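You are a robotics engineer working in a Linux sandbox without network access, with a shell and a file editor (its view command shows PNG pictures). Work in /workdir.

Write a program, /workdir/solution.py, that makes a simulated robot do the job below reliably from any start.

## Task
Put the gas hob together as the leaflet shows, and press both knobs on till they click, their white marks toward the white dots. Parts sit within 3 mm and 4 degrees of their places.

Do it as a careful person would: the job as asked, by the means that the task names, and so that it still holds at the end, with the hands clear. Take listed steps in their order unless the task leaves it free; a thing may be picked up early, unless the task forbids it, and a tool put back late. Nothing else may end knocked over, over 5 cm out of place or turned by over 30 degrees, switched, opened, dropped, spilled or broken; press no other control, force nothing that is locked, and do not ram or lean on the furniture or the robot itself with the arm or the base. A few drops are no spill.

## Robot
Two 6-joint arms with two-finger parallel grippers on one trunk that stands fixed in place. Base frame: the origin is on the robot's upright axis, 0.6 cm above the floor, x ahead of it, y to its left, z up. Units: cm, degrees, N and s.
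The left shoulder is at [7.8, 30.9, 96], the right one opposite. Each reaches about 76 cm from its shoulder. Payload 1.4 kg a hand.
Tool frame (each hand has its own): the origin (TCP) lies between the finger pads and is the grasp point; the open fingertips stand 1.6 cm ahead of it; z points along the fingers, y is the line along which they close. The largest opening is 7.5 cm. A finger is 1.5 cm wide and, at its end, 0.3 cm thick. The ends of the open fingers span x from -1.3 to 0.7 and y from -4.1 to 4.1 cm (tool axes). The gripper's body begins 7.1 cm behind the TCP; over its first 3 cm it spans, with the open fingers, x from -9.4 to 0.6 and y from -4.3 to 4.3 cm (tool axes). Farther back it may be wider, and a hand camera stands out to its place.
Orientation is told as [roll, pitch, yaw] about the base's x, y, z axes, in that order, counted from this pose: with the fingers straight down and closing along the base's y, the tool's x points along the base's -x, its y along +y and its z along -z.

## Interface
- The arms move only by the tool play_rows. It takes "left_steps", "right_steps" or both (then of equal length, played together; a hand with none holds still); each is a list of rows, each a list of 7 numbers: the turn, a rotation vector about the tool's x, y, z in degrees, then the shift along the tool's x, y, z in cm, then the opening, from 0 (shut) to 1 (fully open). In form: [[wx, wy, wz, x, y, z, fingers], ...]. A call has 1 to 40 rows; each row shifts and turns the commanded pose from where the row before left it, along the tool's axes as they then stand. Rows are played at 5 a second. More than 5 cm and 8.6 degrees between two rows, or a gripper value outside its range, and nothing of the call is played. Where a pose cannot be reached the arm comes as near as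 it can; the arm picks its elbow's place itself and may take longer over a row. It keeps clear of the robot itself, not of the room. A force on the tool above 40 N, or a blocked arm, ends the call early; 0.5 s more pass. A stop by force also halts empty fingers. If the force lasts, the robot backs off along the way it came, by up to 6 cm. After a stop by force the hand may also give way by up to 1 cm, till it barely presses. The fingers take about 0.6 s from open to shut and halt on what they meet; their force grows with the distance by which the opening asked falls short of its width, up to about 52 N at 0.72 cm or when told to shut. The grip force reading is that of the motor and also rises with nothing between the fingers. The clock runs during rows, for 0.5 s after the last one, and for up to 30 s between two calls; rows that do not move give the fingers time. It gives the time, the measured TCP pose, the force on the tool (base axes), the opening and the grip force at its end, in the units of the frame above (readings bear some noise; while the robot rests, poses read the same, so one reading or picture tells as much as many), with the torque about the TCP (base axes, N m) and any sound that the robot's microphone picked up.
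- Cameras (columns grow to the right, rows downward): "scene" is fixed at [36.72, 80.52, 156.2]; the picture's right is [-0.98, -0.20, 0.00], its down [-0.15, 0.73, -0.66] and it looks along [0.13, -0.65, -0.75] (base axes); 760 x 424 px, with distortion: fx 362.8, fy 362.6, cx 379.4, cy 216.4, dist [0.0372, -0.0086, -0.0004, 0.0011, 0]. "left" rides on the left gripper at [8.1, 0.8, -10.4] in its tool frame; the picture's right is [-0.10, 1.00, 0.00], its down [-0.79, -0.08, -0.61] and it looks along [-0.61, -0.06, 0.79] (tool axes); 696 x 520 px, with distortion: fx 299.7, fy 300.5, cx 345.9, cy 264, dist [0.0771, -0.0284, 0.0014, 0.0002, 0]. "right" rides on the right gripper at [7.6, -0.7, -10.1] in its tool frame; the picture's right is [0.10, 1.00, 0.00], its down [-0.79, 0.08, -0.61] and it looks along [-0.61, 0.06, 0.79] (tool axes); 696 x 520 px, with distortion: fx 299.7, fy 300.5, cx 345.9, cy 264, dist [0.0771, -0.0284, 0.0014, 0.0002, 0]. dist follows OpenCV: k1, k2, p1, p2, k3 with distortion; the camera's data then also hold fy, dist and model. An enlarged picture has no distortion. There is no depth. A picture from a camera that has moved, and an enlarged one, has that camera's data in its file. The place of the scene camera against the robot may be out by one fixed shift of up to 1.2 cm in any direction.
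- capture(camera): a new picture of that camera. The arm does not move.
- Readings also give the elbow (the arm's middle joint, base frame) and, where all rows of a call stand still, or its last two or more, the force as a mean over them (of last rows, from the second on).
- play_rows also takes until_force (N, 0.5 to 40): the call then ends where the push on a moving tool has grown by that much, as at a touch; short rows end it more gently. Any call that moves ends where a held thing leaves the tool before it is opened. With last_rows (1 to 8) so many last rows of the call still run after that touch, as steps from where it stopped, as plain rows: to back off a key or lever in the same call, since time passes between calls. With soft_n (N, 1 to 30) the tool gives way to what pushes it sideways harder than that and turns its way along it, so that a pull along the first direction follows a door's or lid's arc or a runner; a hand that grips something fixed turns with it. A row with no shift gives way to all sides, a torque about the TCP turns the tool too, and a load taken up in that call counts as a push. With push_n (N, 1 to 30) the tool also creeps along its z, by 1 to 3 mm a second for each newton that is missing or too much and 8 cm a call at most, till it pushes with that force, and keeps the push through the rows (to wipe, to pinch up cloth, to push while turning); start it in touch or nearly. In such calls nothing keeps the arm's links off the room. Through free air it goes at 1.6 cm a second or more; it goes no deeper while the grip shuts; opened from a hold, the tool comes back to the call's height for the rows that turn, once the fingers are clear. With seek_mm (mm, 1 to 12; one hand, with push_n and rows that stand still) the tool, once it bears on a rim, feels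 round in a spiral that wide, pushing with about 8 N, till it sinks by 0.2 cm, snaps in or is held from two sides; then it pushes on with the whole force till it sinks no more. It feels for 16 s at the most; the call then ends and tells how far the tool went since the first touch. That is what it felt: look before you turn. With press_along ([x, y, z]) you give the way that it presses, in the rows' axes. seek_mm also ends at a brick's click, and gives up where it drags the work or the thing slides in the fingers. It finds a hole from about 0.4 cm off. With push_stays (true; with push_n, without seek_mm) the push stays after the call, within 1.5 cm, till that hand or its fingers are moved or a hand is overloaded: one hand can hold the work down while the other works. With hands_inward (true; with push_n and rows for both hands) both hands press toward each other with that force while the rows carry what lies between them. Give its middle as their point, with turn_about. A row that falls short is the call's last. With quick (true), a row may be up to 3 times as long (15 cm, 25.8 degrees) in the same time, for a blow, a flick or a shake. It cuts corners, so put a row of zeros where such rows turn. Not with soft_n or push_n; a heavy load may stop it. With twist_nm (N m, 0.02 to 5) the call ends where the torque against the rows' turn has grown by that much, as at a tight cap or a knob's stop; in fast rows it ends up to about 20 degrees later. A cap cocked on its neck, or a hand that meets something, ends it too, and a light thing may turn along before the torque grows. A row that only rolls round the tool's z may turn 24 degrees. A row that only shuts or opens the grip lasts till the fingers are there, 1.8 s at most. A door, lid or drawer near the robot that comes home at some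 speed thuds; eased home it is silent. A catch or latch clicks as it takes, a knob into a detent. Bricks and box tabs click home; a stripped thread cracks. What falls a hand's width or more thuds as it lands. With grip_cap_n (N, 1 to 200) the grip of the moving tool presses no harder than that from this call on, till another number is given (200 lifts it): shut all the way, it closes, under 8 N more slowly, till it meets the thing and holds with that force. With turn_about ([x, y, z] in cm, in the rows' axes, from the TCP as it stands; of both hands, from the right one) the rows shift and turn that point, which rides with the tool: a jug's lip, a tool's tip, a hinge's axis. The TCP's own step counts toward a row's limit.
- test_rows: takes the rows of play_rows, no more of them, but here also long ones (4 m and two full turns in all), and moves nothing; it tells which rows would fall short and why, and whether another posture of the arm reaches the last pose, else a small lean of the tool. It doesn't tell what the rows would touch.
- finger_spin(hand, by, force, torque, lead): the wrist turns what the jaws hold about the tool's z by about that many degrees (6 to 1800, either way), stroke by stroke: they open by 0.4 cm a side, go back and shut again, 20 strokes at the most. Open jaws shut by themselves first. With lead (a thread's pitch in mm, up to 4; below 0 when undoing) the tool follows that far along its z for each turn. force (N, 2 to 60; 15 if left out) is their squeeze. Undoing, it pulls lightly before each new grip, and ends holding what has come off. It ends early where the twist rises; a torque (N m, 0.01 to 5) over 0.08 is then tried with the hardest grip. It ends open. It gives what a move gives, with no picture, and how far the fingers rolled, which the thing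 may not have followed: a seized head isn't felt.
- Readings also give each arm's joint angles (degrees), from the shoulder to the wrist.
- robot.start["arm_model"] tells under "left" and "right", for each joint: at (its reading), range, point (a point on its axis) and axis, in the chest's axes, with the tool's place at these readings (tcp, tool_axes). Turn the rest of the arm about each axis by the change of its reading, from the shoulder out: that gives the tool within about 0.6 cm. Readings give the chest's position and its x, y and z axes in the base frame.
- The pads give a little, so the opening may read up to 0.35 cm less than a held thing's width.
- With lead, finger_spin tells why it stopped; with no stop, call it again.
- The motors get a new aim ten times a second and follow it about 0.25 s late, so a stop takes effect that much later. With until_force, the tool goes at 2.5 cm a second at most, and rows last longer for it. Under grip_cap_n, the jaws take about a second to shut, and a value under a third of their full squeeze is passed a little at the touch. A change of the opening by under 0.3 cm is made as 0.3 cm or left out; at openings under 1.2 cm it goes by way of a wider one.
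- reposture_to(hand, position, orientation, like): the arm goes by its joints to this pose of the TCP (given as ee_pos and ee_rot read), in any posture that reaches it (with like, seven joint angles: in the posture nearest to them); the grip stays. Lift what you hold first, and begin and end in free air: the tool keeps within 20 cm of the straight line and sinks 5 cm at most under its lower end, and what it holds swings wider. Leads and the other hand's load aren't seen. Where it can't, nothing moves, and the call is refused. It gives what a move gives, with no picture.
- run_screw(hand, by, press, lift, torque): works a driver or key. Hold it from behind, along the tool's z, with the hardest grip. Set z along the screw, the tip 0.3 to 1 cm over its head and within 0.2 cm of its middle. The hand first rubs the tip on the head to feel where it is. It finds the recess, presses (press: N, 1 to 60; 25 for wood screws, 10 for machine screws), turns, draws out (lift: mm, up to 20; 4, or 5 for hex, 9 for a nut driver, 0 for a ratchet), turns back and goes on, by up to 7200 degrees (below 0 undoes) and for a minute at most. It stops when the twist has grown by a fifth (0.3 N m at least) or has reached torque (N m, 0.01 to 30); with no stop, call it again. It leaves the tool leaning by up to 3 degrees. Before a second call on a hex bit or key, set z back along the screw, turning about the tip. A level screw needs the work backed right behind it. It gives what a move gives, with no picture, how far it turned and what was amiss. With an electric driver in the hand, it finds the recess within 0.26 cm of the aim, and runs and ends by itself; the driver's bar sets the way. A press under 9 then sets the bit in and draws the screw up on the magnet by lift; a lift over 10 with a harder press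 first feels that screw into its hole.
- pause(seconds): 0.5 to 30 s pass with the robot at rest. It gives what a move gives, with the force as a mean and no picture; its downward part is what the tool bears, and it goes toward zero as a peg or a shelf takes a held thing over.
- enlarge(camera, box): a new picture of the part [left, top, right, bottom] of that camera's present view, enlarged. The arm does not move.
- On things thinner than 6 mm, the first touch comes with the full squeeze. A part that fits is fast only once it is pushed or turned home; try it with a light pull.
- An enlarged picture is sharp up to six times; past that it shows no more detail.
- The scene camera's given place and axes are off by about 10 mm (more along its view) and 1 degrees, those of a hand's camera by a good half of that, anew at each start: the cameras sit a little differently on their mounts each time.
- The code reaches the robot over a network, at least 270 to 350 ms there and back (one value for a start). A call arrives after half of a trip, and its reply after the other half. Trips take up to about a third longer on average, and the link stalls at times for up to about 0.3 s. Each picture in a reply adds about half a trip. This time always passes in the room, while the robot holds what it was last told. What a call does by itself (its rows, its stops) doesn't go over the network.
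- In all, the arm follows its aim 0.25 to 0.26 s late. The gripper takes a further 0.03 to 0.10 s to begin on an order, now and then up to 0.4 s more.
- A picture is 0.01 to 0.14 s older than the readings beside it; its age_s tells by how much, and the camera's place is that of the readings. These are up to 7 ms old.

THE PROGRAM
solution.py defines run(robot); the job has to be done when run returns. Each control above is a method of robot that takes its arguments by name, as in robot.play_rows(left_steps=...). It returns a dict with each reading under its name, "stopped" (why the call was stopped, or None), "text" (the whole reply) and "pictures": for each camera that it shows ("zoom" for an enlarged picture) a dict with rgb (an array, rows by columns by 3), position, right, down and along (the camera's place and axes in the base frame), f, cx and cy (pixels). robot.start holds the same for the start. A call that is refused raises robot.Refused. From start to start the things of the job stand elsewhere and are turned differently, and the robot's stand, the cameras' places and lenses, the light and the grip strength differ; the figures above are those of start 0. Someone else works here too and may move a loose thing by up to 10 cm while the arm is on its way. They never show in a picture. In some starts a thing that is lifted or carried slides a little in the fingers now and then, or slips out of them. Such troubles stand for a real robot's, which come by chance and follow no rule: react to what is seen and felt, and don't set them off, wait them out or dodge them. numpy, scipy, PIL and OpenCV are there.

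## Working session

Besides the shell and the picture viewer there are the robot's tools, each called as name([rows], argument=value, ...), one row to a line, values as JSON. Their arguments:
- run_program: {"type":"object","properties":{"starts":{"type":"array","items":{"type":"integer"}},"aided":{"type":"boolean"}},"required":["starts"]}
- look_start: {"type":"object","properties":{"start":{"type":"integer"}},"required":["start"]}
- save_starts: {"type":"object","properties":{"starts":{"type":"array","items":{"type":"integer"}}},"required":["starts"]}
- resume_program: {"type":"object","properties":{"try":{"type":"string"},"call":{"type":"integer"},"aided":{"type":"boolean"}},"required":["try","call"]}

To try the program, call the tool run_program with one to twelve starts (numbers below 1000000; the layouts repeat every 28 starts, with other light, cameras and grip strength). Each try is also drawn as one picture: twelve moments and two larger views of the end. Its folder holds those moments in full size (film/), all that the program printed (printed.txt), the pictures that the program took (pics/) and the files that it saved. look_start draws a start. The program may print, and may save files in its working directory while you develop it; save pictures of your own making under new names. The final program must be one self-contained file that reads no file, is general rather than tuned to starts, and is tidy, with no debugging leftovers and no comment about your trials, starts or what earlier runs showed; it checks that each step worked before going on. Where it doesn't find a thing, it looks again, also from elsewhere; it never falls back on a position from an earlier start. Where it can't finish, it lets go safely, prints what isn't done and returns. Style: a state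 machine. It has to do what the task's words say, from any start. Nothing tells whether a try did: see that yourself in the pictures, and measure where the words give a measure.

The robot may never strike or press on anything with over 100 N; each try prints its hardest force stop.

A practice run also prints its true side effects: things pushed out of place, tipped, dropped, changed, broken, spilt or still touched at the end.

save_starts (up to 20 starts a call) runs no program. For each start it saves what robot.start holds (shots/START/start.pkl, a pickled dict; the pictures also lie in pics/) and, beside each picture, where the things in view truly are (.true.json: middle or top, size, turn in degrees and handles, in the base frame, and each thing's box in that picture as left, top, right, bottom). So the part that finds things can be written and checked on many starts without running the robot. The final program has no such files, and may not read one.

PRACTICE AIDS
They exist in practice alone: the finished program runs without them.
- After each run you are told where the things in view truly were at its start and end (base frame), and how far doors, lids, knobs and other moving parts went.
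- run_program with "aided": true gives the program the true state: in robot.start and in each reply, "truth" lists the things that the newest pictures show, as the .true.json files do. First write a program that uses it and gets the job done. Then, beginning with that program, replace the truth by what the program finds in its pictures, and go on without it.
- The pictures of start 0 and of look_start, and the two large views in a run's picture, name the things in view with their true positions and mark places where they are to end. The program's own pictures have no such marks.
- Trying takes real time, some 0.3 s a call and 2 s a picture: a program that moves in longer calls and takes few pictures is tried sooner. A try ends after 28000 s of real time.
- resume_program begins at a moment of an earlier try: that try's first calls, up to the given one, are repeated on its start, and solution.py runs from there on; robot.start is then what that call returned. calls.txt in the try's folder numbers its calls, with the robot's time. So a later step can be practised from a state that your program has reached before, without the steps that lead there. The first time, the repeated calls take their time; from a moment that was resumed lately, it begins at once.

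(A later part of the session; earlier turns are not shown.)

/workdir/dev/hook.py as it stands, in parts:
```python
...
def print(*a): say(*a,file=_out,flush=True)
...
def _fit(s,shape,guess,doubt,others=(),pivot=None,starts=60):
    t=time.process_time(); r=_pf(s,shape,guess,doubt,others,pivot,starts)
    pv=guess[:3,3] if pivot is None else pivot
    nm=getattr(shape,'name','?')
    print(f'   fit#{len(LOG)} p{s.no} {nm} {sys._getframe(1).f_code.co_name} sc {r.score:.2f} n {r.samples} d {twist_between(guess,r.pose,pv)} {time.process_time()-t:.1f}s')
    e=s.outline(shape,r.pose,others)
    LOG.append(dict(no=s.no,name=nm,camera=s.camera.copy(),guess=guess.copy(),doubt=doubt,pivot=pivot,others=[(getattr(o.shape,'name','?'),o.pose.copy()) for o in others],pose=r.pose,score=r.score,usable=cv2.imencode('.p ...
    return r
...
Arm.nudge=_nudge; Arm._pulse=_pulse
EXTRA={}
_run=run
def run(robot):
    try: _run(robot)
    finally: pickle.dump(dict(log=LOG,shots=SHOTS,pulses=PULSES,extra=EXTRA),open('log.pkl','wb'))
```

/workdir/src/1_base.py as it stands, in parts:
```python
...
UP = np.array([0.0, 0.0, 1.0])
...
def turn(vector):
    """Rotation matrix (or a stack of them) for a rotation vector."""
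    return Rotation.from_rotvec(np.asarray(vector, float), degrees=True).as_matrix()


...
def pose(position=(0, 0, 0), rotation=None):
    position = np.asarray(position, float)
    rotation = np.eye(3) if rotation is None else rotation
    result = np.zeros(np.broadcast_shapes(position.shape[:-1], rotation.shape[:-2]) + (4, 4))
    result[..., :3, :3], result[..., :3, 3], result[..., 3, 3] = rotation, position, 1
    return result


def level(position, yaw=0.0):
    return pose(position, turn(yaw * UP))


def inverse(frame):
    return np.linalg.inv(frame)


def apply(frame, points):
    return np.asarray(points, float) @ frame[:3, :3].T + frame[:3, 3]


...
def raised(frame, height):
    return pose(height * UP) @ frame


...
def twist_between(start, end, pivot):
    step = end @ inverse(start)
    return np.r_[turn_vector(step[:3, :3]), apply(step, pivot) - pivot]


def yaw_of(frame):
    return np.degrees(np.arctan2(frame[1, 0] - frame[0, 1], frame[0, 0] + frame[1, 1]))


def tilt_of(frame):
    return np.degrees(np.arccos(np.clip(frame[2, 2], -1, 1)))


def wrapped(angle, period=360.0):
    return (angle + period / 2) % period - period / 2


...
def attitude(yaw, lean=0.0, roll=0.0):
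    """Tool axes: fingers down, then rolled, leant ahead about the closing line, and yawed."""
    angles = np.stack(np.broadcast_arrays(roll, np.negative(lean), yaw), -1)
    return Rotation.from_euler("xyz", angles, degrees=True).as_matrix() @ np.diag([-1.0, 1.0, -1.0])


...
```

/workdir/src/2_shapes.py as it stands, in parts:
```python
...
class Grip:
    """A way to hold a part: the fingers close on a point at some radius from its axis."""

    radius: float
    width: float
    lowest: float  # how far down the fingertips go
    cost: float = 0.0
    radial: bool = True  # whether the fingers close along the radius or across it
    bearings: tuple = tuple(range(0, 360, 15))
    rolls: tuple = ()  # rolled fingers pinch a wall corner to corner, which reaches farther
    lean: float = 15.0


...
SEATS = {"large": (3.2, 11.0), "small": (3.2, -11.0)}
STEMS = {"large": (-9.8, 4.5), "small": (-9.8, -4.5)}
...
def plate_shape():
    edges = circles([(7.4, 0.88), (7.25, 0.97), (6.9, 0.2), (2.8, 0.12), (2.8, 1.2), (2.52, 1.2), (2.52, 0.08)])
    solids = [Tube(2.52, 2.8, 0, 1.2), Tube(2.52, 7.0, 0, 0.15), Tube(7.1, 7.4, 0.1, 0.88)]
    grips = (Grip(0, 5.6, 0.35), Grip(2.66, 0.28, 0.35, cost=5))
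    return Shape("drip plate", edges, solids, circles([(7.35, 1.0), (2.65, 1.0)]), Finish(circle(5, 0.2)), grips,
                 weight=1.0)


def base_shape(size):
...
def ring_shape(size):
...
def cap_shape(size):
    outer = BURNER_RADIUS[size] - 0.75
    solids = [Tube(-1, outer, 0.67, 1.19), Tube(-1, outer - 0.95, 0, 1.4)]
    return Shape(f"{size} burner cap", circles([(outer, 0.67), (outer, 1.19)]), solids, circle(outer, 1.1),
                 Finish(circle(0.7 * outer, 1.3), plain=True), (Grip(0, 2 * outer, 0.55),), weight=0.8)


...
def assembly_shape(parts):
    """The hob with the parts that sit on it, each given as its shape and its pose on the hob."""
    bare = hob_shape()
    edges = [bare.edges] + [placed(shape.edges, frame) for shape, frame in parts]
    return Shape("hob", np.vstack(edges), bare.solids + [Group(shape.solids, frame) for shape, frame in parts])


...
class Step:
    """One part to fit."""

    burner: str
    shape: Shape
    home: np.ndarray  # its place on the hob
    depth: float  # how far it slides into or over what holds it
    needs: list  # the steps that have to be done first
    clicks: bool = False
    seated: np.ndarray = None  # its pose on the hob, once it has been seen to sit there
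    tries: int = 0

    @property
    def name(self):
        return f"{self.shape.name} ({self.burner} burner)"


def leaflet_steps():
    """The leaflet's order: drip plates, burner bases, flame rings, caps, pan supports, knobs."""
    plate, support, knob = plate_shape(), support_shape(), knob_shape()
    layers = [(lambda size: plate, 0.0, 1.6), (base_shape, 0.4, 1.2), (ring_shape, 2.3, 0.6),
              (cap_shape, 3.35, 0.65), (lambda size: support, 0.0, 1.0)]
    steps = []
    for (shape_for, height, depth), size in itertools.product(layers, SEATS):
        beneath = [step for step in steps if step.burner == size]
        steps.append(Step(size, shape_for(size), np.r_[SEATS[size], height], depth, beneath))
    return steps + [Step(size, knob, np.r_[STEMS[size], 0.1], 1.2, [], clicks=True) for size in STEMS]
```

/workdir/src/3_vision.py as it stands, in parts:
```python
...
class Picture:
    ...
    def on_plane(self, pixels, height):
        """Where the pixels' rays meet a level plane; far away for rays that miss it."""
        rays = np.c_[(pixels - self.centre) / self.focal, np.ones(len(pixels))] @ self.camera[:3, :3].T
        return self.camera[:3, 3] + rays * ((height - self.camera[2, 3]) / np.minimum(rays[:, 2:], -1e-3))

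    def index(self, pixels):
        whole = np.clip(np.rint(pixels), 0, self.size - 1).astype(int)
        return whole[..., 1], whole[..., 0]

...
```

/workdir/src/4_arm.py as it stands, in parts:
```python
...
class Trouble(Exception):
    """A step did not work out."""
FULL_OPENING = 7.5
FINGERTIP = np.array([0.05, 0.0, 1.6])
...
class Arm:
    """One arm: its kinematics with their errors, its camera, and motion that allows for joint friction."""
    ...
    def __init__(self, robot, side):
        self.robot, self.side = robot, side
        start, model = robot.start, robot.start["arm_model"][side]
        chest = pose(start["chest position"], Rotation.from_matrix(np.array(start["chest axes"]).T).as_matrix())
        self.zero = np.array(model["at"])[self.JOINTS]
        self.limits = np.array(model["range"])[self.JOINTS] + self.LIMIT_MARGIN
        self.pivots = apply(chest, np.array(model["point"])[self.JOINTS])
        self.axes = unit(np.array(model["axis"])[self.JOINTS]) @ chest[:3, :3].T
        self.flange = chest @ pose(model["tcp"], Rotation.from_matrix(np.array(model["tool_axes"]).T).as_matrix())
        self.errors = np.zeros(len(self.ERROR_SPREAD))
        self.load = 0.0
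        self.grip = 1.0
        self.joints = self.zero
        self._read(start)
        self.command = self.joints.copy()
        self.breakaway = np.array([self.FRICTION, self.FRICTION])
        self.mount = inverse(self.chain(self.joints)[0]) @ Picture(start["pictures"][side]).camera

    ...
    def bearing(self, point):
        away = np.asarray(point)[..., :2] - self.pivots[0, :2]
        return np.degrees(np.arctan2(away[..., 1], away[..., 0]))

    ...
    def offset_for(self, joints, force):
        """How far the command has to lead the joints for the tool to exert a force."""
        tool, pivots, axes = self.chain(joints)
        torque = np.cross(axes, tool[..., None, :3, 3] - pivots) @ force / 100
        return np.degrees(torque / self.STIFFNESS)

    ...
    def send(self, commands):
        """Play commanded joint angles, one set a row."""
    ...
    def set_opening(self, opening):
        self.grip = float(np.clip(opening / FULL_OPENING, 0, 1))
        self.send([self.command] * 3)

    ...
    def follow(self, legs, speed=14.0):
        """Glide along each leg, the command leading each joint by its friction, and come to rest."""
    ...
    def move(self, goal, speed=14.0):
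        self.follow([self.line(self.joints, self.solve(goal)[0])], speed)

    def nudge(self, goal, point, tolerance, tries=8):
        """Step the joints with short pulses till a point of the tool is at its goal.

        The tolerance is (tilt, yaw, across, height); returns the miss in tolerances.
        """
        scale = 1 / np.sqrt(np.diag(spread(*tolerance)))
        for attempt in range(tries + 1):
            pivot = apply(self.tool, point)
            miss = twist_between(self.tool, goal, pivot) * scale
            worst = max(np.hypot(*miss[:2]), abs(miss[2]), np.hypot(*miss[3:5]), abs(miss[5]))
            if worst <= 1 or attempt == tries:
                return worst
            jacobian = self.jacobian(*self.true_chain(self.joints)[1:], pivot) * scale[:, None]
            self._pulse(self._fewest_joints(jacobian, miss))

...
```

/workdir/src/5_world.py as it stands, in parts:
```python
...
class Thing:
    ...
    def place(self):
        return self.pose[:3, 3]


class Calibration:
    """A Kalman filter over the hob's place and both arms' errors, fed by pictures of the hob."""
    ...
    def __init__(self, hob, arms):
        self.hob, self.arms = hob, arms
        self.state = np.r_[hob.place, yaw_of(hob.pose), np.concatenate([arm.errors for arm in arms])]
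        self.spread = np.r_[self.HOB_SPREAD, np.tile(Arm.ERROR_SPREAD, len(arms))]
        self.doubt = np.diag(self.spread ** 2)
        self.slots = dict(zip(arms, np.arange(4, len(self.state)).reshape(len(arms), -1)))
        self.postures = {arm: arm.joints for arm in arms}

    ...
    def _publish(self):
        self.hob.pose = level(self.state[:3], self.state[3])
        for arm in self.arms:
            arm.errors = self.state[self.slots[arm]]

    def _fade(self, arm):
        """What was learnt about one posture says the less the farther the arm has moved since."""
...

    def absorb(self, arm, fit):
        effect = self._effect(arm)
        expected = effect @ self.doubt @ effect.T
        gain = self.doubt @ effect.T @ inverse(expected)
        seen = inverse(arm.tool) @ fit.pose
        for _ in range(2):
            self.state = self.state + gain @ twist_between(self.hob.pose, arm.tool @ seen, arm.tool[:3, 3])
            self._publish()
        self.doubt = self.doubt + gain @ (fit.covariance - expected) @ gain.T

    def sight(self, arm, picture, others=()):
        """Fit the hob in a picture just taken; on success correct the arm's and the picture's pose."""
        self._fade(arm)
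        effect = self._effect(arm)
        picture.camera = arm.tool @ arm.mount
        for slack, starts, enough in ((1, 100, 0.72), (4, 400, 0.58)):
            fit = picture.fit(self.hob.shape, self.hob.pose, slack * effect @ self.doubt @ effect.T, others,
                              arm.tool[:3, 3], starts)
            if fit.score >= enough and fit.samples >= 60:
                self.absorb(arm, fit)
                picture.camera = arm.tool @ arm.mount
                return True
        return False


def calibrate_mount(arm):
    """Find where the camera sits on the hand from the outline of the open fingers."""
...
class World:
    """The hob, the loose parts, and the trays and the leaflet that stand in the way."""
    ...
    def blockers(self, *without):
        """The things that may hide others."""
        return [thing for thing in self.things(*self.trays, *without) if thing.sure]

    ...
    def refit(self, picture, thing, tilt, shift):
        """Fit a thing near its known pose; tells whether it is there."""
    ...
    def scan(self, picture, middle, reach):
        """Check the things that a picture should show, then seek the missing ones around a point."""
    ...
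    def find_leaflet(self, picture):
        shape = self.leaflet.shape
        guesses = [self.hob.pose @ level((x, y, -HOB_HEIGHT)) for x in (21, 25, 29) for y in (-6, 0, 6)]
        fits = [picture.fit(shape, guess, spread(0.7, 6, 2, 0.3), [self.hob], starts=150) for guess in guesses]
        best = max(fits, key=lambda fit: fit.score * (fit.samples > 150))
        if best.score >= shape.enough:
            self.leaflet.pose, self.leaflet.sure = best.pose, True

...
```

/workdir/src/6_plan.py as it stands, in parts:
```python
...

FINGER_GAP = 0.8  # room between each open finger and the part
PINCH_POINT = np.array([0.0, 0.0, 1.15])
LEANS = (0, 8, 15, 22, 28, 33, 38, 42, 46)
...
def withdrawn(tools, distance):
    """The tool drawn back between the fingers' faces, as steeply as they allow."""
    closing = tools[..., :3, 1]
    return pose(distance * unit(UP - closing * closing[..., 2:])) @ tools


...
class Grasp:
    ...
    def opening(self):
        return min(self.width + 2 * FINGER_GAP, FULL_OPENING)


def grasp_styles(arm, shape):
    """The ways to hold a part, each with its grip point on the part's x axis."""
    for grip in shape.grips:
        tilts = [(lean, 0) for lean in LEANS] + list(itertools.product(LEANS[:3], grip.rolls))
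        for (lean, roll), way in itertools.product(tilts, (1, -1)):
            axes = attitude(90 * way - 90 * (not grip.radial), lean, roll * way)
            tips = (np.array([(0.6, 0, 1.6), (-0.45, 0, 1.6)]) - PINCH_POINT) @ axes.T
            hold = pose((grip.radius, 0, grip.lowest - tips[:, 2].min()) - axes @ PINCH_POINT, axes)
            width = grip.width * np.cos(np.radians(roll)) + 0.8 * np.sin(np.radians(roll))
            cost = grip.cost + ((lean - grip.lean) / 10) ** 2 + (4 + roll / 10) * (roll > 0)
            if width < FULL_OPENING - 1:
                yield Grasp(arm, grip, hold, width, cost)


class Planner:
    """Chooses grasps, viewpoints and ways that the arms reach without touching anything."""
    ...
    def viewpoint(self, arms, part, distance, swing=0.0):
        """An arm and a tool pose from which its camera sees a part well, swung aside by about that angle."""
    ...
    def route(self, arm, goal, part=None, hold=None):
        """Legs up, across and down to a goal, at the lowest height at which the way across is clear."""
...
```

```bash
cd /workdir && python3 - <<'E'
p='src/2_shapes.py'; s=open(p).read()
s=s.replace("""    lean: float = 15.0
""","""    slant: float = 0.0  # of the wall
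    gap: float = 0.8  # room between each open finger and the part
""")
s=s.replace("Grip(2.66, 0.28, 0.35, cost=5))","Grip(7.2, 0.2, 0.4, cost=9, slant=22, gap=0.5))")
a=s.index("    needs: list"); b=s.index("    clicks: bool")
s=s[:a]+'''    holder: "Step" = None  # the step whose part centres it, if the hob does not\n'''+s[b:]
a=s.index("    layers = [")
s=s[:a]+'''    burners = []
    for size, seat in SEATS.items():
        drip = Step(size, plate, np.r_[seat, 0.0], 1.6)
        base = Step(size, base_shape(size), np.r_[seat, 0.4], 1.2)
        ring = Step(size, ring_shape(size), np.r_[seat, 2.3], 0.6, base)
        burners.append([drip, base, ring, Step(size, cap_shape(size), np.r_[seat, 3.35], 0.65, ring),
                        Step(size, support, np.r_[seat, 0.0], 1.0, drip),
                        Step(size, knob, np.r_[STEMS[size], 0.1], 1.2, clicks=True)])
    return [step for pair in zip(*burners) for step in pair]


'''
open(p,'w').write(s)
p='src/6_plan.py'; s=open(p).read()
s=s.replace("FINGER_GAP = 0.8  # room between each open finger and the part\n","").replace("2 * FINGER_GAP","2 * self.grip.gap").replace("lean - grip.lean","lean - 15").replace("lean, roll * way)","lean, (roll + grip.slant) * way)")
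open(p,'w').write(s)
p='src/4_arm.py'; s=open(p).read()
s=s.replace("        self.robot, self.side = robot, side\n","        self.robot, self.side, self.sign = robot, side, 1 if side == \"left\" else -1\n")
s=s.replace('''    def nudge(self''','''    def push_down(self, joints, forces):
        """Press straight down from a posture, with each of the forces in turn."""
        self.send([joints + self.offset_for(joints, -force * UP) for force in forces])

    def nudge(self''')
open(p,'w').write(s)
p='src/5_world.py'; s=open(p).read()
s=s.replace("np.r_[hob.place, yaw_of(hob.pose), np.concatenate([arm.errors for arm in arms])]","np.zeros(4 + len(arms) * len(Arm.ERROR_SPREAD))")
s=s.replace('''    def absorb(self, arm, fit):''','''    def anchor(self, arm, fit):
        """Take the hob's place afresh from a fit that had no guess to go by."""
        self._fade(arm)
        self.state[:4] = *fit.pose[:3, 3], yaw_of(fit.pose)
        self.doubt[:4], self.doubt[:, :4] = 0, 0
        self.doubt[:4, :4] = np.diag(self.HOB_SPREAD ** 2)
        self._publish()
        self._absorb(arm, fit)

    def _absorb(self, arm, fit):''').replace("self.absorb(","self._absorb(")
open(p,'w').write(s)
E
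cat > src/7_task.py <<'E'
# ---------------------------------------------------------------- the job

class State(Enum):
    FIND_HOB = auto()
    CALIBRATE = auto()
    SURVEY = auto()
    CHOOSE = auto()
    SEARCH = auto()
    LOCATE = auto()
    PLAN = auto()
    PICK = auto()
    CARRY = auto()
    SEAT = auto()
    PRESS = auto()
    INSPECT = auto()
    SET_DOWN = auto()
    RECOVER = auto()
    FINISH = auto()
    DONE = auto()


class Assembly:
    """The state machine; each state is the method of its name and returns the next state."""

    MAX_TRIES = 7
    MAX_TROUBLES = 30
    # poses of the left hand as x, y, z, yaw and lean; the right hand's are their mirror images
    REST = (27, 33, 100, 0, 10)
    OVERVIEWS = [(30, 12, 108, -15, 12), (32, 20, 112, -30, 5), (30, 5, 112, 0, 22)]
    # the same, counted from the hob
    CALIBRATION_VIEWS = [(-4, 8, 17, -30, 0), (0, 12, 12, 25, 10), (2, 8, 10, -25, 35), (-2, 6, 12, -75, 10),
                         (-9, 6, 8, -30, 0)]
    LEAFLET_VIEW = (-2, 12, 22, -15, 50)
    SURVEY_VIEWS = [(-10, 34, 17, 0, 0), (8, 34, 14, 0, 20)]
    SEARCH_VIEWS = [(-8, 12, 20, -10, 0), (6, 14, 17, -10, 15), (-2, 42, 12, 20, 5), (-16, 30, 10, -30, 0),
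                    (-16, 8, 14, -40, 0)]

    def __init__(self, robot):
        self.robot = robot
        self.arms = [Arm(robot, side) for side in ("left", "right")]
        self.arm = self.arms[0]
        self.uncalibrated = list(self.arms)
        self.steps = leaflet_steps()
        self.world = World([step.shape for step in self.steps])
        self.hob = self.world.hob
        self.calibration = Calibration(self.hob, self.arms)
        self.planner = Planner(self.world)
        self.step = self.part = self.grasp = self.origin = None
        self.holding = self.only_turning = False

    def run(self):
        state, troubles = State.FIND_HOB, 0
        while state is not State.DONE:
            try:
                state = getattr(self, state.name.lower())()
            except (Trouble, self.robot.Refused) as trouble:
                print(f"{state.name}: {trouble}")
                troubles += 1
                if state is State.FINISH:
                    break
                state = State.RECOVER if troubles < self.MAX_TROUBLES else State.FINISH
        undone = [step.name for step in self.steps if step.seated is None]
        print("Not done: " + ", ".join(undone) if undone else "The hob is assembled.")

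    # states

    def find_hob(self):
        self.use(self.uncalibrated[-1] if self.uncalibrated else self.arm)
        for view in self.OVERVIEWS:
            self.travel(self.mirrored(view))
            if self.arm in self.uncalibrated and not calibrate_mount(self.arm):
                continue
            fit = find_hob(self.arm.view(), self.hob.shape)
            if fit:
                self.calibration.anchor(self.arm, fit)
                return State.CALIBRATE if self.arm in self.uncalibrated else State.CHOOSE
        print("The hob was not found.")
        return State.FINISH

    def calibrate(self):
        sightings = 0
        for view in self.CALIBRATION_VIEWS:
            self.travel(self.hob.pose @ self.mirrored(view))
            sightings += self.look()[1]
        if sightings < 3:
            raise Trouble("the hob is not where it seemed to be")
        return State.SURVEY

    def survey(self):
        self.travel(self.hob.pose @ self.mirrored(self.LEAFLET_VIEW))
        self.world.find_leaflet(self.look()[0])
        for view in reversed(self.SURVEY_VIEWS):
            self.scan_from(view)
        self.uncalibrated.remove(self.arm)
        return State.FIND_HOB if self.uncalibrated else State.CHOOSE

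    def choose(self):
        self.step = next((step for step in self.steps if step.seated is None), None)
        if self.step is None or self.step.tries == self.MAX_TRIES:
            return State.FINISH
        self.step.tries += 1
        parts = [part for part in self.world.loose if part.shape is self.step.shape]
        self.part = min(parts, key=lambda part: 50 if part.pose is None else np.linalg.norm(part.place - self.home()))
        return State.SEARCH if self.part.pose is None else State.LOCATE

    def search(self):
        arms = sorted(self.arms, key=lambda arm: -arm.sign * self.step.home[1])
        for arm, view in itertools.product(arms, self.SURVEY_VIEWS + self.SEARCH_VIEWS):
            self.use(arm)
            self.scan_from(view)
            if self.part.sure:
                return State.CHOOSE
        print(f"The {self.step.name} was not found.")
        return State.FINISH

    def locate(self):
        part = self.part
        for swing in (0, 40, -40):
            self.face(part, swing)
            self.world.scan(self.look()[0], part.place, 18)
            if part.sure and self.close_look(1.5, 0.2):
                return State.PLAN
        return State.SEARCH

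    def plan(self):
        part = self.part
        yaws = yaw_of(self.hob.pose) + np.arange(0, 360, part.shape.period or 15)
        self.grasp = self.planner.grasp(self.arms, part, self.home(), yaws)
        self.only_turning = self.grasp is None and part.shape.period == 360
        if self.only_turning:
            yaws = self.arm.bearing(part.place) + np.array([-85, 85])
            self.grasp = self.planner.grasp([self.arm], part, part.place, yaws)
        if self.grasp is None:
            raise Trouble(f"no way to grasp the {self.step.name}")
        return State.PICK

    def pick(self):
        part, grasp, arm = self.part, self.grasp, self.grasp.arm
        planned = part.place
        self.use(arm)
        self.travel(withdrawn(part.pose @ grasp.hold, 4.5))
        self.world.scan(self.look()[0], planned, 14)
        if np.linalg.norm(part.place - planned) > 2:
            raise Trouble(f"the {self.step.name} has been moved")
        arm.set_opening(grasp.opening)
        for distance, doubt in ((1.8, 0.5), (0.0, 0.2)):
            if not self.close_look(0.7, doubt):
                raise Trouble(f"the {self.step.name} is not under the hand")
            arm.move(withdrawn(part.pose @ grasp.hold, distance + 0.15), speed=4)
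            arm.nudge(withdrawn(part.pose @ grasp.hold, distance), FINGERTIP, (2, 2, 0.15, 0.08 + distance / 4))
        if not self.close_look(0.5, 0.12):
            raise Trouble(f"the {self.step.name} is not between the fingers")
        arm.nudge(part.pose @ grasp.hold, FINGERTIP, (1.5, 2, 0.13, 0.07))
        self.origin = level(part.place, grasp.yaw if self.only_turning else yaw_of(part.pose))
        grasp.hold = inverse(part.pose) @ arm.tool
        self.holding = True
        arm.set_opening(0)
        self.check_grip()
        arm.load = part.shape.weight
        arm.move(raised(arm.tool, 2.0), speed=4)
        self.check_hold(3, 0.2)
        return State.SET_DOWN if self.only_turning else State.CARRY

    def carry(self):
        self.travel(self.over_home(self.step.depth + 2.5))
        self.sight_hob()
        self.check_hold(2, 0.15)
        return State.SEAT

    def seat(self):
        step, arm = self.step, self.arm
        rest = 0.5 if step.clicks else 0.0
        for aside in [(0, 0), (0, 0), (0.15, 0), (-0.08, 0.13), (-0.08, -0.13)]:
            arm.move(self.over_home(step.depth + 0.6), speed=4)
            self.sight_hob()
            self.check_hold(1, 0.08)
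            foot = inverse(self.grasp.hold)[:3, 3]
            arm.nudge(self.over_home(step.depth + 0.25, aside), foot, (1.0, 1.0, 0.07, 0.15))
            for height in np.linspace(step.depth - 0.3, rest, 1 + round((step.depth - rest - 0.3) / 0.6)):
                arm.nudge(self.over_home(height, aside), foot, (1.5, 1.2, 0.1, 0.12), tries=4)
            arm.push_down(arm.joints, (2, 4, 5, 5, 1))
            if self.height_over_home() < rest + 0.3:
                return State.PRESS if step.clicks else State.INSPECT
        raise Trouble(f"the {step.name} does not go down into its place")

    def press(self):
        arm = self.arm
        for force in (12, 18, 24, 29, 33):
            arm.push_down(arm.joints, (force - 4, force, force, force))
            if "click" in arm.reply["text"].lower():
                break
        arm.push_down(arm.joints, (8, 2, 0))
        return State.INSPECT

    def inspect(self):
        step, part = self.step, self.part
        self.let_go()
        for swing in (0, 40):
            self.face(part, swing, [self.arm])
            self.sight_hob()
            if self.close_look(1.5, 0.15):
                found = inverse(self.hob.pose) @ part.pose
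                askew = abs(wrapped(yaw_of(found), part.shape.period)) if part.shape.period else 0
                if np.linalg.norm(found[:3, 3] - step.home) < 0.45 and tilt_of(found) < 3.5 and askew < 3:
                    step.seated = level((*found[:2, 3], step.home[2]), yaw_of(found))
                    self.world.loose.remove(part)
                    self.hob.shape = assembly_shape([(done.shape, done.seated) for done in self.steps
                                                     if done.seated is not None])
                    return State.CHOOSE
        raise Trouble(f"the {step.name} does not sit right")

    def set_down(self):
        arm, goal = self.arm, self.origin @ self.grasp.hold
        self.travel(raised(goal, 1.8))
        arm.move(raised(goal, 0.2), speed=4)
        arm.push_down(arm.joints, (2, 4, 4, 1))
        self.let_go()
        return State.CHOOSE

    def recover(self):
        if self.holding and self.gripping():
            return State.SET_DOWN
        self.let_go()
        return State.FIND_HOB if self.uncalibrated else State.CHOOSE

    def finish(self):
        if self.holding:
            self.set_down()
        self.travel(self.mirrored(self.REST))
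        return State.DONE

    # moving

    def mirrored(self, view):
        x, y, z, yaw, lean = view
        return pose((x, y * self.arm.sign, z), attitude(yaw * self.arm.sign, lean))

    def use(self, arm):
        """Change over to an arm, once the other one is out of its way."""
        if arm is not self.arm:
            self.travel(self.mirrored(self.REST))
            self.arm = arm

    def travel(self, goal):
        if self.hob.pose is None:
            self.arm.move(goal)
        elif self.holding:
            self.arm.follow(self.planner.route(self.arm, goal, self.part, self.grasp.hold), speed=9)
            self.check_grip()
        else:
            self.arm.follow(self.planner.route(self.arm, goal))

    def face(self, part, swing, arms=None):
        arm, goal = self.planner.viewpoint(arms or self.arms, part, 8 + 0.8 * part.shape.radius, swing)
        self.use(arm)
        self.travel(goal)

    def home(self):
        """Where the present step's part belongs."""
        holder = self.step.holder
        return apply(self.hob.pose, (*holder.seated[:2, 3], self.step.home[2]) if holder else self.step.home)

    def over_home(self, height, aside=(0, 0)):
        """The tool pose that holds the part at a height over its place."""
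        return level(self.home() + (*aside, height), self.grasp.yaw) @ self.grasp.hold

    def height_over_home(self):
        self.follow_hand()
        return self.part.place[2] - self.home()[2]

    def let_go(self):
        arm = self.arm
        if self.holding:
            self.follow_hand()
            self.holding, arm.load = False, 0.0
            arm.set_opening(self.grasp.opening)
        arm.move(withdrawn(arm.tool, 3.5), speed=5)
        arm.set_opening(FULL_OPENING)

    # looking and feeling

    def follow_hand(self):
        if self.holding:
            self.part.pose = self.arm.tool @ inverse(self.grasp.hold)

    def look(self):
        """A wide picture, and whether the hob showed in it to correct the arm's pose."""
        self.follow_hand()
        picture = self.arm.view()
        return picture, self.calibration.sight(self.arm, picture, self.world.blockers(self.hob))

    def sight_hob(self):
        if not self.look()[1]:
            raise Trouble("the hob is not where it was")

    def scan_from(self, view):
        self.travel(self.hob.pose @ self.mirrored(view))
        picture = self.look()[0]
        self.world.scan(picture, picture.on_plane(picture.size * [[0.5, 0.35]], self.world.table)[0], 30)

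    def close_look(self, tilt, shift):
        """Refit the present part in an enlarged picture; tells whether it is there."""
        picture = self.arm.view(apply(self.part.pose, self.part.shape.hull))
        return self.world.refit(picture, self.part, tilt, shift)

    def gripping(self):
        return max(self.grasp.width - 0.6, 0.03) < self.arm.opening < self.grasp.width + 0.5

    def check_grip(self):
        if not self.gripping():
            raise Trouble(f"the fingers do not hold the {self.step.name}")

    def check_hold(self, tilt, shift):
        """See how the part sits in the fingers."""
        self.check_grip()
        self.follow_hand()
        if not self.close_look(tilt, shift) and not self.close_look(8, 0.5):
            raise Trouble(f"the {self.step.name} is not seen in the fingers")
        self.grasp.hold = inverse(self.part.pose) @ self.arm.tool


def run(robot):
    Assembly(robot).run()
E
python3 - <<'E'
p='/workdir/dev/hook.py'; s=open(p).read()
s=s.replace("EXTRA={}\n",'''EXTRA={}
def _wrap(name):
    f=getattr(Assembly,name)
    def g(s):
        print(f'== {name} {s.arm.side} {s.step.name if s.step else ""} t{s.arm.reply["clock"]} real{time.time()-T0:.0f}'); r=f(s)
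        if name=='plan':
            e=Rotation.from_matrix(s.grasp.hold[:3,:3]@np.diag([-1,1,-1.])).as_euler('xyz',degrees=True); print('   grasp',s.grasp.arm.side,s.grasp.grip.radius,e,round(s.grasp.cost,1),s.only_turning,'part',s.part.place,round(tilt_of(s.part.pose),1))
        if name=='inspect':
            f_=inverse(s.hob.pose)@s.part.pose; print('   SEATED',s.step.name,f_[:3,3]-s.step.home,round(tilt_of(f_),1),round(wrapped(yaw_of(f_),s.part.shape.period or 1e-6),1))
        return r
    setattr(Assembly,name,g)
for _s in State:
    if _s is not State.DONE: _wrap(_s.name.lower())
T0=time.time()
_so=Arm.set_opening; _pd=Arm.push_down; _hh=Assembly.height_over_home; _rd=Arm._read
def _set(s,o): _so(s,o); print(f'   open {o:.1f} -> {s.opening}')
def _push(s,q,F): a=s.tool; _pd(s,q,F); print('   push',max(F),twist_between(a,s.tool,a[:3,3]),s.force)
def _h(s): r=_hh(s); print('   height',s.part.place-s.home(),'open',s.arm.opening); return r
KEYS=set()
def _read(s,r):
    _rd(s,r)
    for k in r:
        if 'sound' in k or 'hear' in k: print('   SOUND',k,r[k])
    if set(r)-KEYS: print('   keys',set(r)-KEYS); KEYS.update(r)
    if any(w in r.get('text','').lower() for w in('click','thud','sound')): print('   TEXT',r['text'][-200:].replace('\\n',' | '))
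Arm.set_opening=_set; Arm.push_down=_push; Assembly.height_over_home=_h; Arm._read=_read
''')
s=s.replace("{sys._getframe(1).f_code.co_name} sc","{sys._getframe(1).f_code.co_name}<{sys._getframe(2).f_code.co_name}<{sys._getframe(3).f_code.co_name} sc").replace("by=sys._getframe(1).f_code.co_name","by='<'.join(sys._getframe(k).f_code.co_name for k in(2,3,4,5))")
open(p,'w').write(s)
E
sed -i 's/MAX_TRIES = 7/MAX_TRIES = 2/' src/7_task.py; dev/mk.sh dev/hook.py; python3 dev/p1.py 0 8 20 21 22 23
```

```text
 0 w15r22:12 22:1 w15r32:11 28:2 w22:4 22:1 15:1 22:2 w15:1 w15:1 15:1 -0:14  3s
 8 15:0 w15r22:10 w15:3 w8r44:14 w15:3 28:2 15:1 28:3 w15:1 w22:1 15:1 15:1  3s
20 w15r22:12 15:0 w15r32:11 15:0 w22:4 15:0 15:1 15:1 w15:1 w15:1 NONE(37) 15:1  3s
21 28:2 w15r22:12 w33:6 w15r38:13 w15:3 28:2 15:1 28:3 w15:1 w22:1 15:1 15:1  4s
22 w15r22:12 22:1 w15r38:12 w15r32:11 w28:5 15:0 28:3 8:2 w22:1 w15:1 15:1 NONE(29)  4s
23 w22r22:14 15:0 w8r44:13 28:2 w28:5 15:0 15:1 15:1 w15:1 w15:1 15:1 15:2  3s
```

run_program(starts=[1])

```text
start 1: the program ran to its end; ended at 900 s after 452 calls; force stops 0; side effects: none; picture: runs/014_start1/film.png
truly, at the start (base frame, cm): gas hob middle [40.1, 8.0, 78.1], turned -81.0 degrees; drip plate middle [45.9, 53.0, 75.2], turned 96.0 degrees; large burner base middle [50.8, 40.4, 75.9], turned 96.0 degrees; large flame ring middle [40.8, 39.4, 75.5], turned 96.0 degrees; large burner cap middle [31.4, 38.1, 75.4], turned 96.0 degrees; pan support middle [27.0, 50.9, 77.6], turned -84.0 degrees; drip plate middle [57.2, -35.0, 75.2], turned 96.0 degrees; small burner base middle [59.4, -21.7, 75.9], turned 96.0 degrees; small flame ring middle [50.1, -21.0, 75.5], turned 67.0 degrees; small burner cap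 middle [39.9, -23.4, 75.4], turned 96.0 degrees; pan support middle [38.3, -36.8, 77.6], turned -84.0 degrees; gas knob middle [24.0, 34.7, 75.8], turned -150.0 degrees; gas knob middle [31.5, -24.1, 75.8], turned -49.0 degrees; cream burner tray middle [36.4, 47.7, 74.9], turned -84.0 degrees; purple burner tray middle [46.8, -31.8, 74.9], turned -84.0 degrees
truly, at the end (base frame, cm): gas hob middle [40.1, 8.0, 78.1], turned -81.0 degrees; drip plate middle [40.7, 19.2, 81.0], turned 28.0 degrees; large burner base middle [40.6, 19.2, 82.0], turned 58.0 degrees; large flame ring middle [40.6, 19.3, 83.5], turned 77.0 degrees; large burner cap middle [40.6, 19.4, 84.4], turned 59.0 degrees; pan support middle [25.7, 50.2, 77.6], turned -84.0 degrees; drip plate middle [44.0, -2.6, 81.0], turned 132.0 degrees; small burner base middle [43.9, -2.7, 82.0], turned 135.0 degrees; small flame ring middle [43.9, -2.8, 83.5], turned 77.0 degrees; small burner cap middle [44.0, -2.8, 84.4], turned 118.0 degrees; pan support middle [38.2, -37.3, 77.6], turned -85.0 degrees; gas knob middle [24.0, 34.7, 75.8], turned -150.0 degrees; gas knob middle [31.6, -24.3, 75.8], turned -51.0 degrees; cream burner tray middle [36.4, 47.7, 74.9], turned -84.0 degrees; purple burner tray middle [46.8, -31.9, 74.9], turned -85.0 degrees
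```

View /workdir/runs/014_start1/film.png

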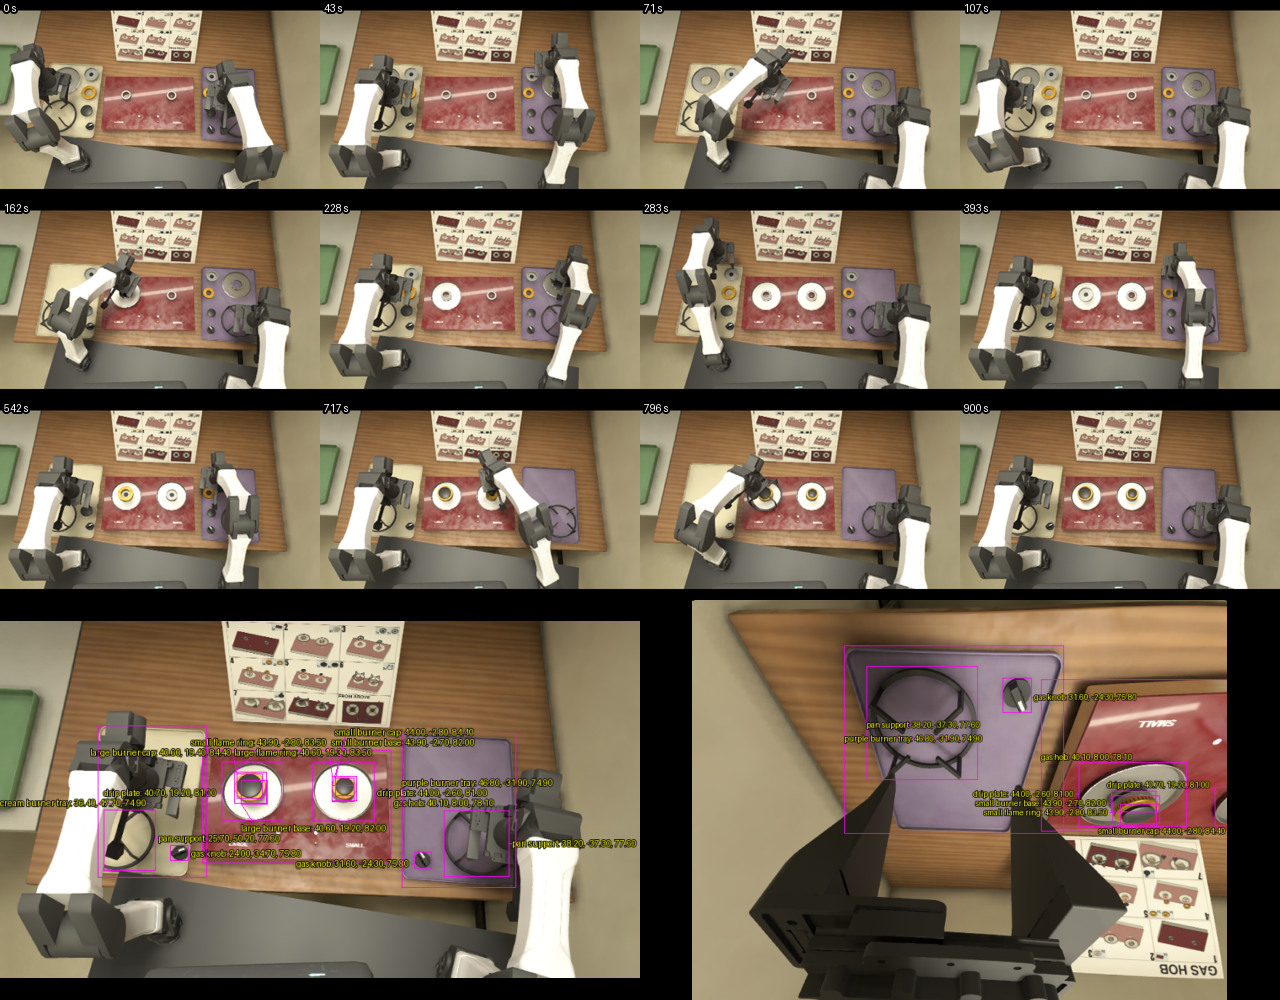

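```bash
cd /workdir && grep -n -E "SEATED|^[A-Z]|keys|TEXT|SOUND|height|grasp" runs/014_start1/log.txt | cut -c1-220; tail -3 runs/014_start1/log.txt
```

```text
1:   keys {'text', 'left_elbow', 'right_elbow', 'right_ee_pos', 'right_contact_force', 'right_gripper_width', 'right_grip_force', 'arm_model', 'chest position', 'left_joint angles', 'left_grip_force', 'left_gripper_width
3:   keys {"left joints allow a turn about the tool's z of"}
4:   keys {"right joints allow a turn about the tool's z of"}
229:   grasp left 0 [  0. -15.  45.] 2.1 False part [44.84 52.1  75.  ] 0.3
234:   keys {'right_mean force', 'left_mean force'}
255:   height [-0.07 -0.02 -0.05] open 5.59
262:   SEATED drip plate (large burner) [ 0.01 -0.02 -0.01] 0.1 0.0
272:   grasp right 0 [  0. -15. -15.] 0.6 False part [ 57.37 -35.97  74.81] 0.2
298:   height [ 0.08 -0.05  0.01] open 5.59
304:   SEATED drip plate (small burner) [ 0.16  0.02 -0.07] 0.2 0.0
311:   grasp left 3.45 [  0. -15.  15.] 3.2 False part [50.72 39.39 74.73] 0.2
319:PICK: the large burner base (large burner) has been moved
329:   grasp left 3.45 [  0. -15.  30.] 3.3 False part [48.11 44.54 74.74] 0.3
354:   height [-0.01 -0.01 -0.08] open 0.48
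361:   SEATED large burner base (large burner) [ 0.03 -0.06 -0.16] 0.2 -0.0
369:   grasp right 0 [ -0. -22.  -0.] 1.0 False part [ 58.55 -22.27  75.04] 0.4
396:   height [ 0.01 -0.03 -0.06] open 5.68
402:   SEATED small burner base (small burner) [ 0.03  0.03 -0.11] 0.1 0.0
411:   grasp left 2.9000000000000004 [  0. -15.  15.] 3.3 False part [40.46 38.88 75.22] 0.5
435:   height [-0.21  0.08  0.3 ] open 1.67
442:   height [-0.17  0.04  0.24] open 1.68
449:   SEATED large flame ring (large burner) [-0.08 -0.05 -0.17] 0.2 0.0
457:   grasp right 0 [ -0. -15.  -0.] 0.5 False part [ 49.3  -21.67  75.15] 0.4
481:   height [-0.04 -0.12  0.18] open 5.59
488:   SEATED small flame ring (small burner) [-0.02 -0.05 -0.12] 0.2 -0.0
499:   grasp left 0 [  0. -15.  15.] 0.8 False part [31.03 37.86 75.28] 0.5
525:   height [-0.07  0.11 -0.02] open 5.7
532:   SEATED large burner cap (large burner) [ 0.01  0.21 -0.14] 0.0 -0.0
566:   grasp right 0 [ -0. -15.  -0.] 1.0 False part [ 39.   -23.74  75.05] 1.7
629:   height [0.08 0.01 0.05] open 4.11
636:   SEATED small burner cap (small burner) [ 0.05 -0.08 -0.02] 0.4 0.0
681:   grasp left 4.7 [ -0. -15.  45.] 1.0 False part [26.84 50.48 74.81] 0.3
711:CARRY: the hob is not where it was
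761:   grasp left 4.7 [ -0. -15.  45.] 1.0 False part [26.34 50.28 74.83] 0.3
807:SEAT: the hob is not where it was
815:Not done: pan support (large burner), pan support (small burner), knob (large burner), knob (small burner)
== choose left pan support (large burner) t896.1 real883
== finish left pan support (large burner) t896.1 real883
Not done: pan support (large burner), pan support (small burner), knob (large burner), knob (small burner)
```

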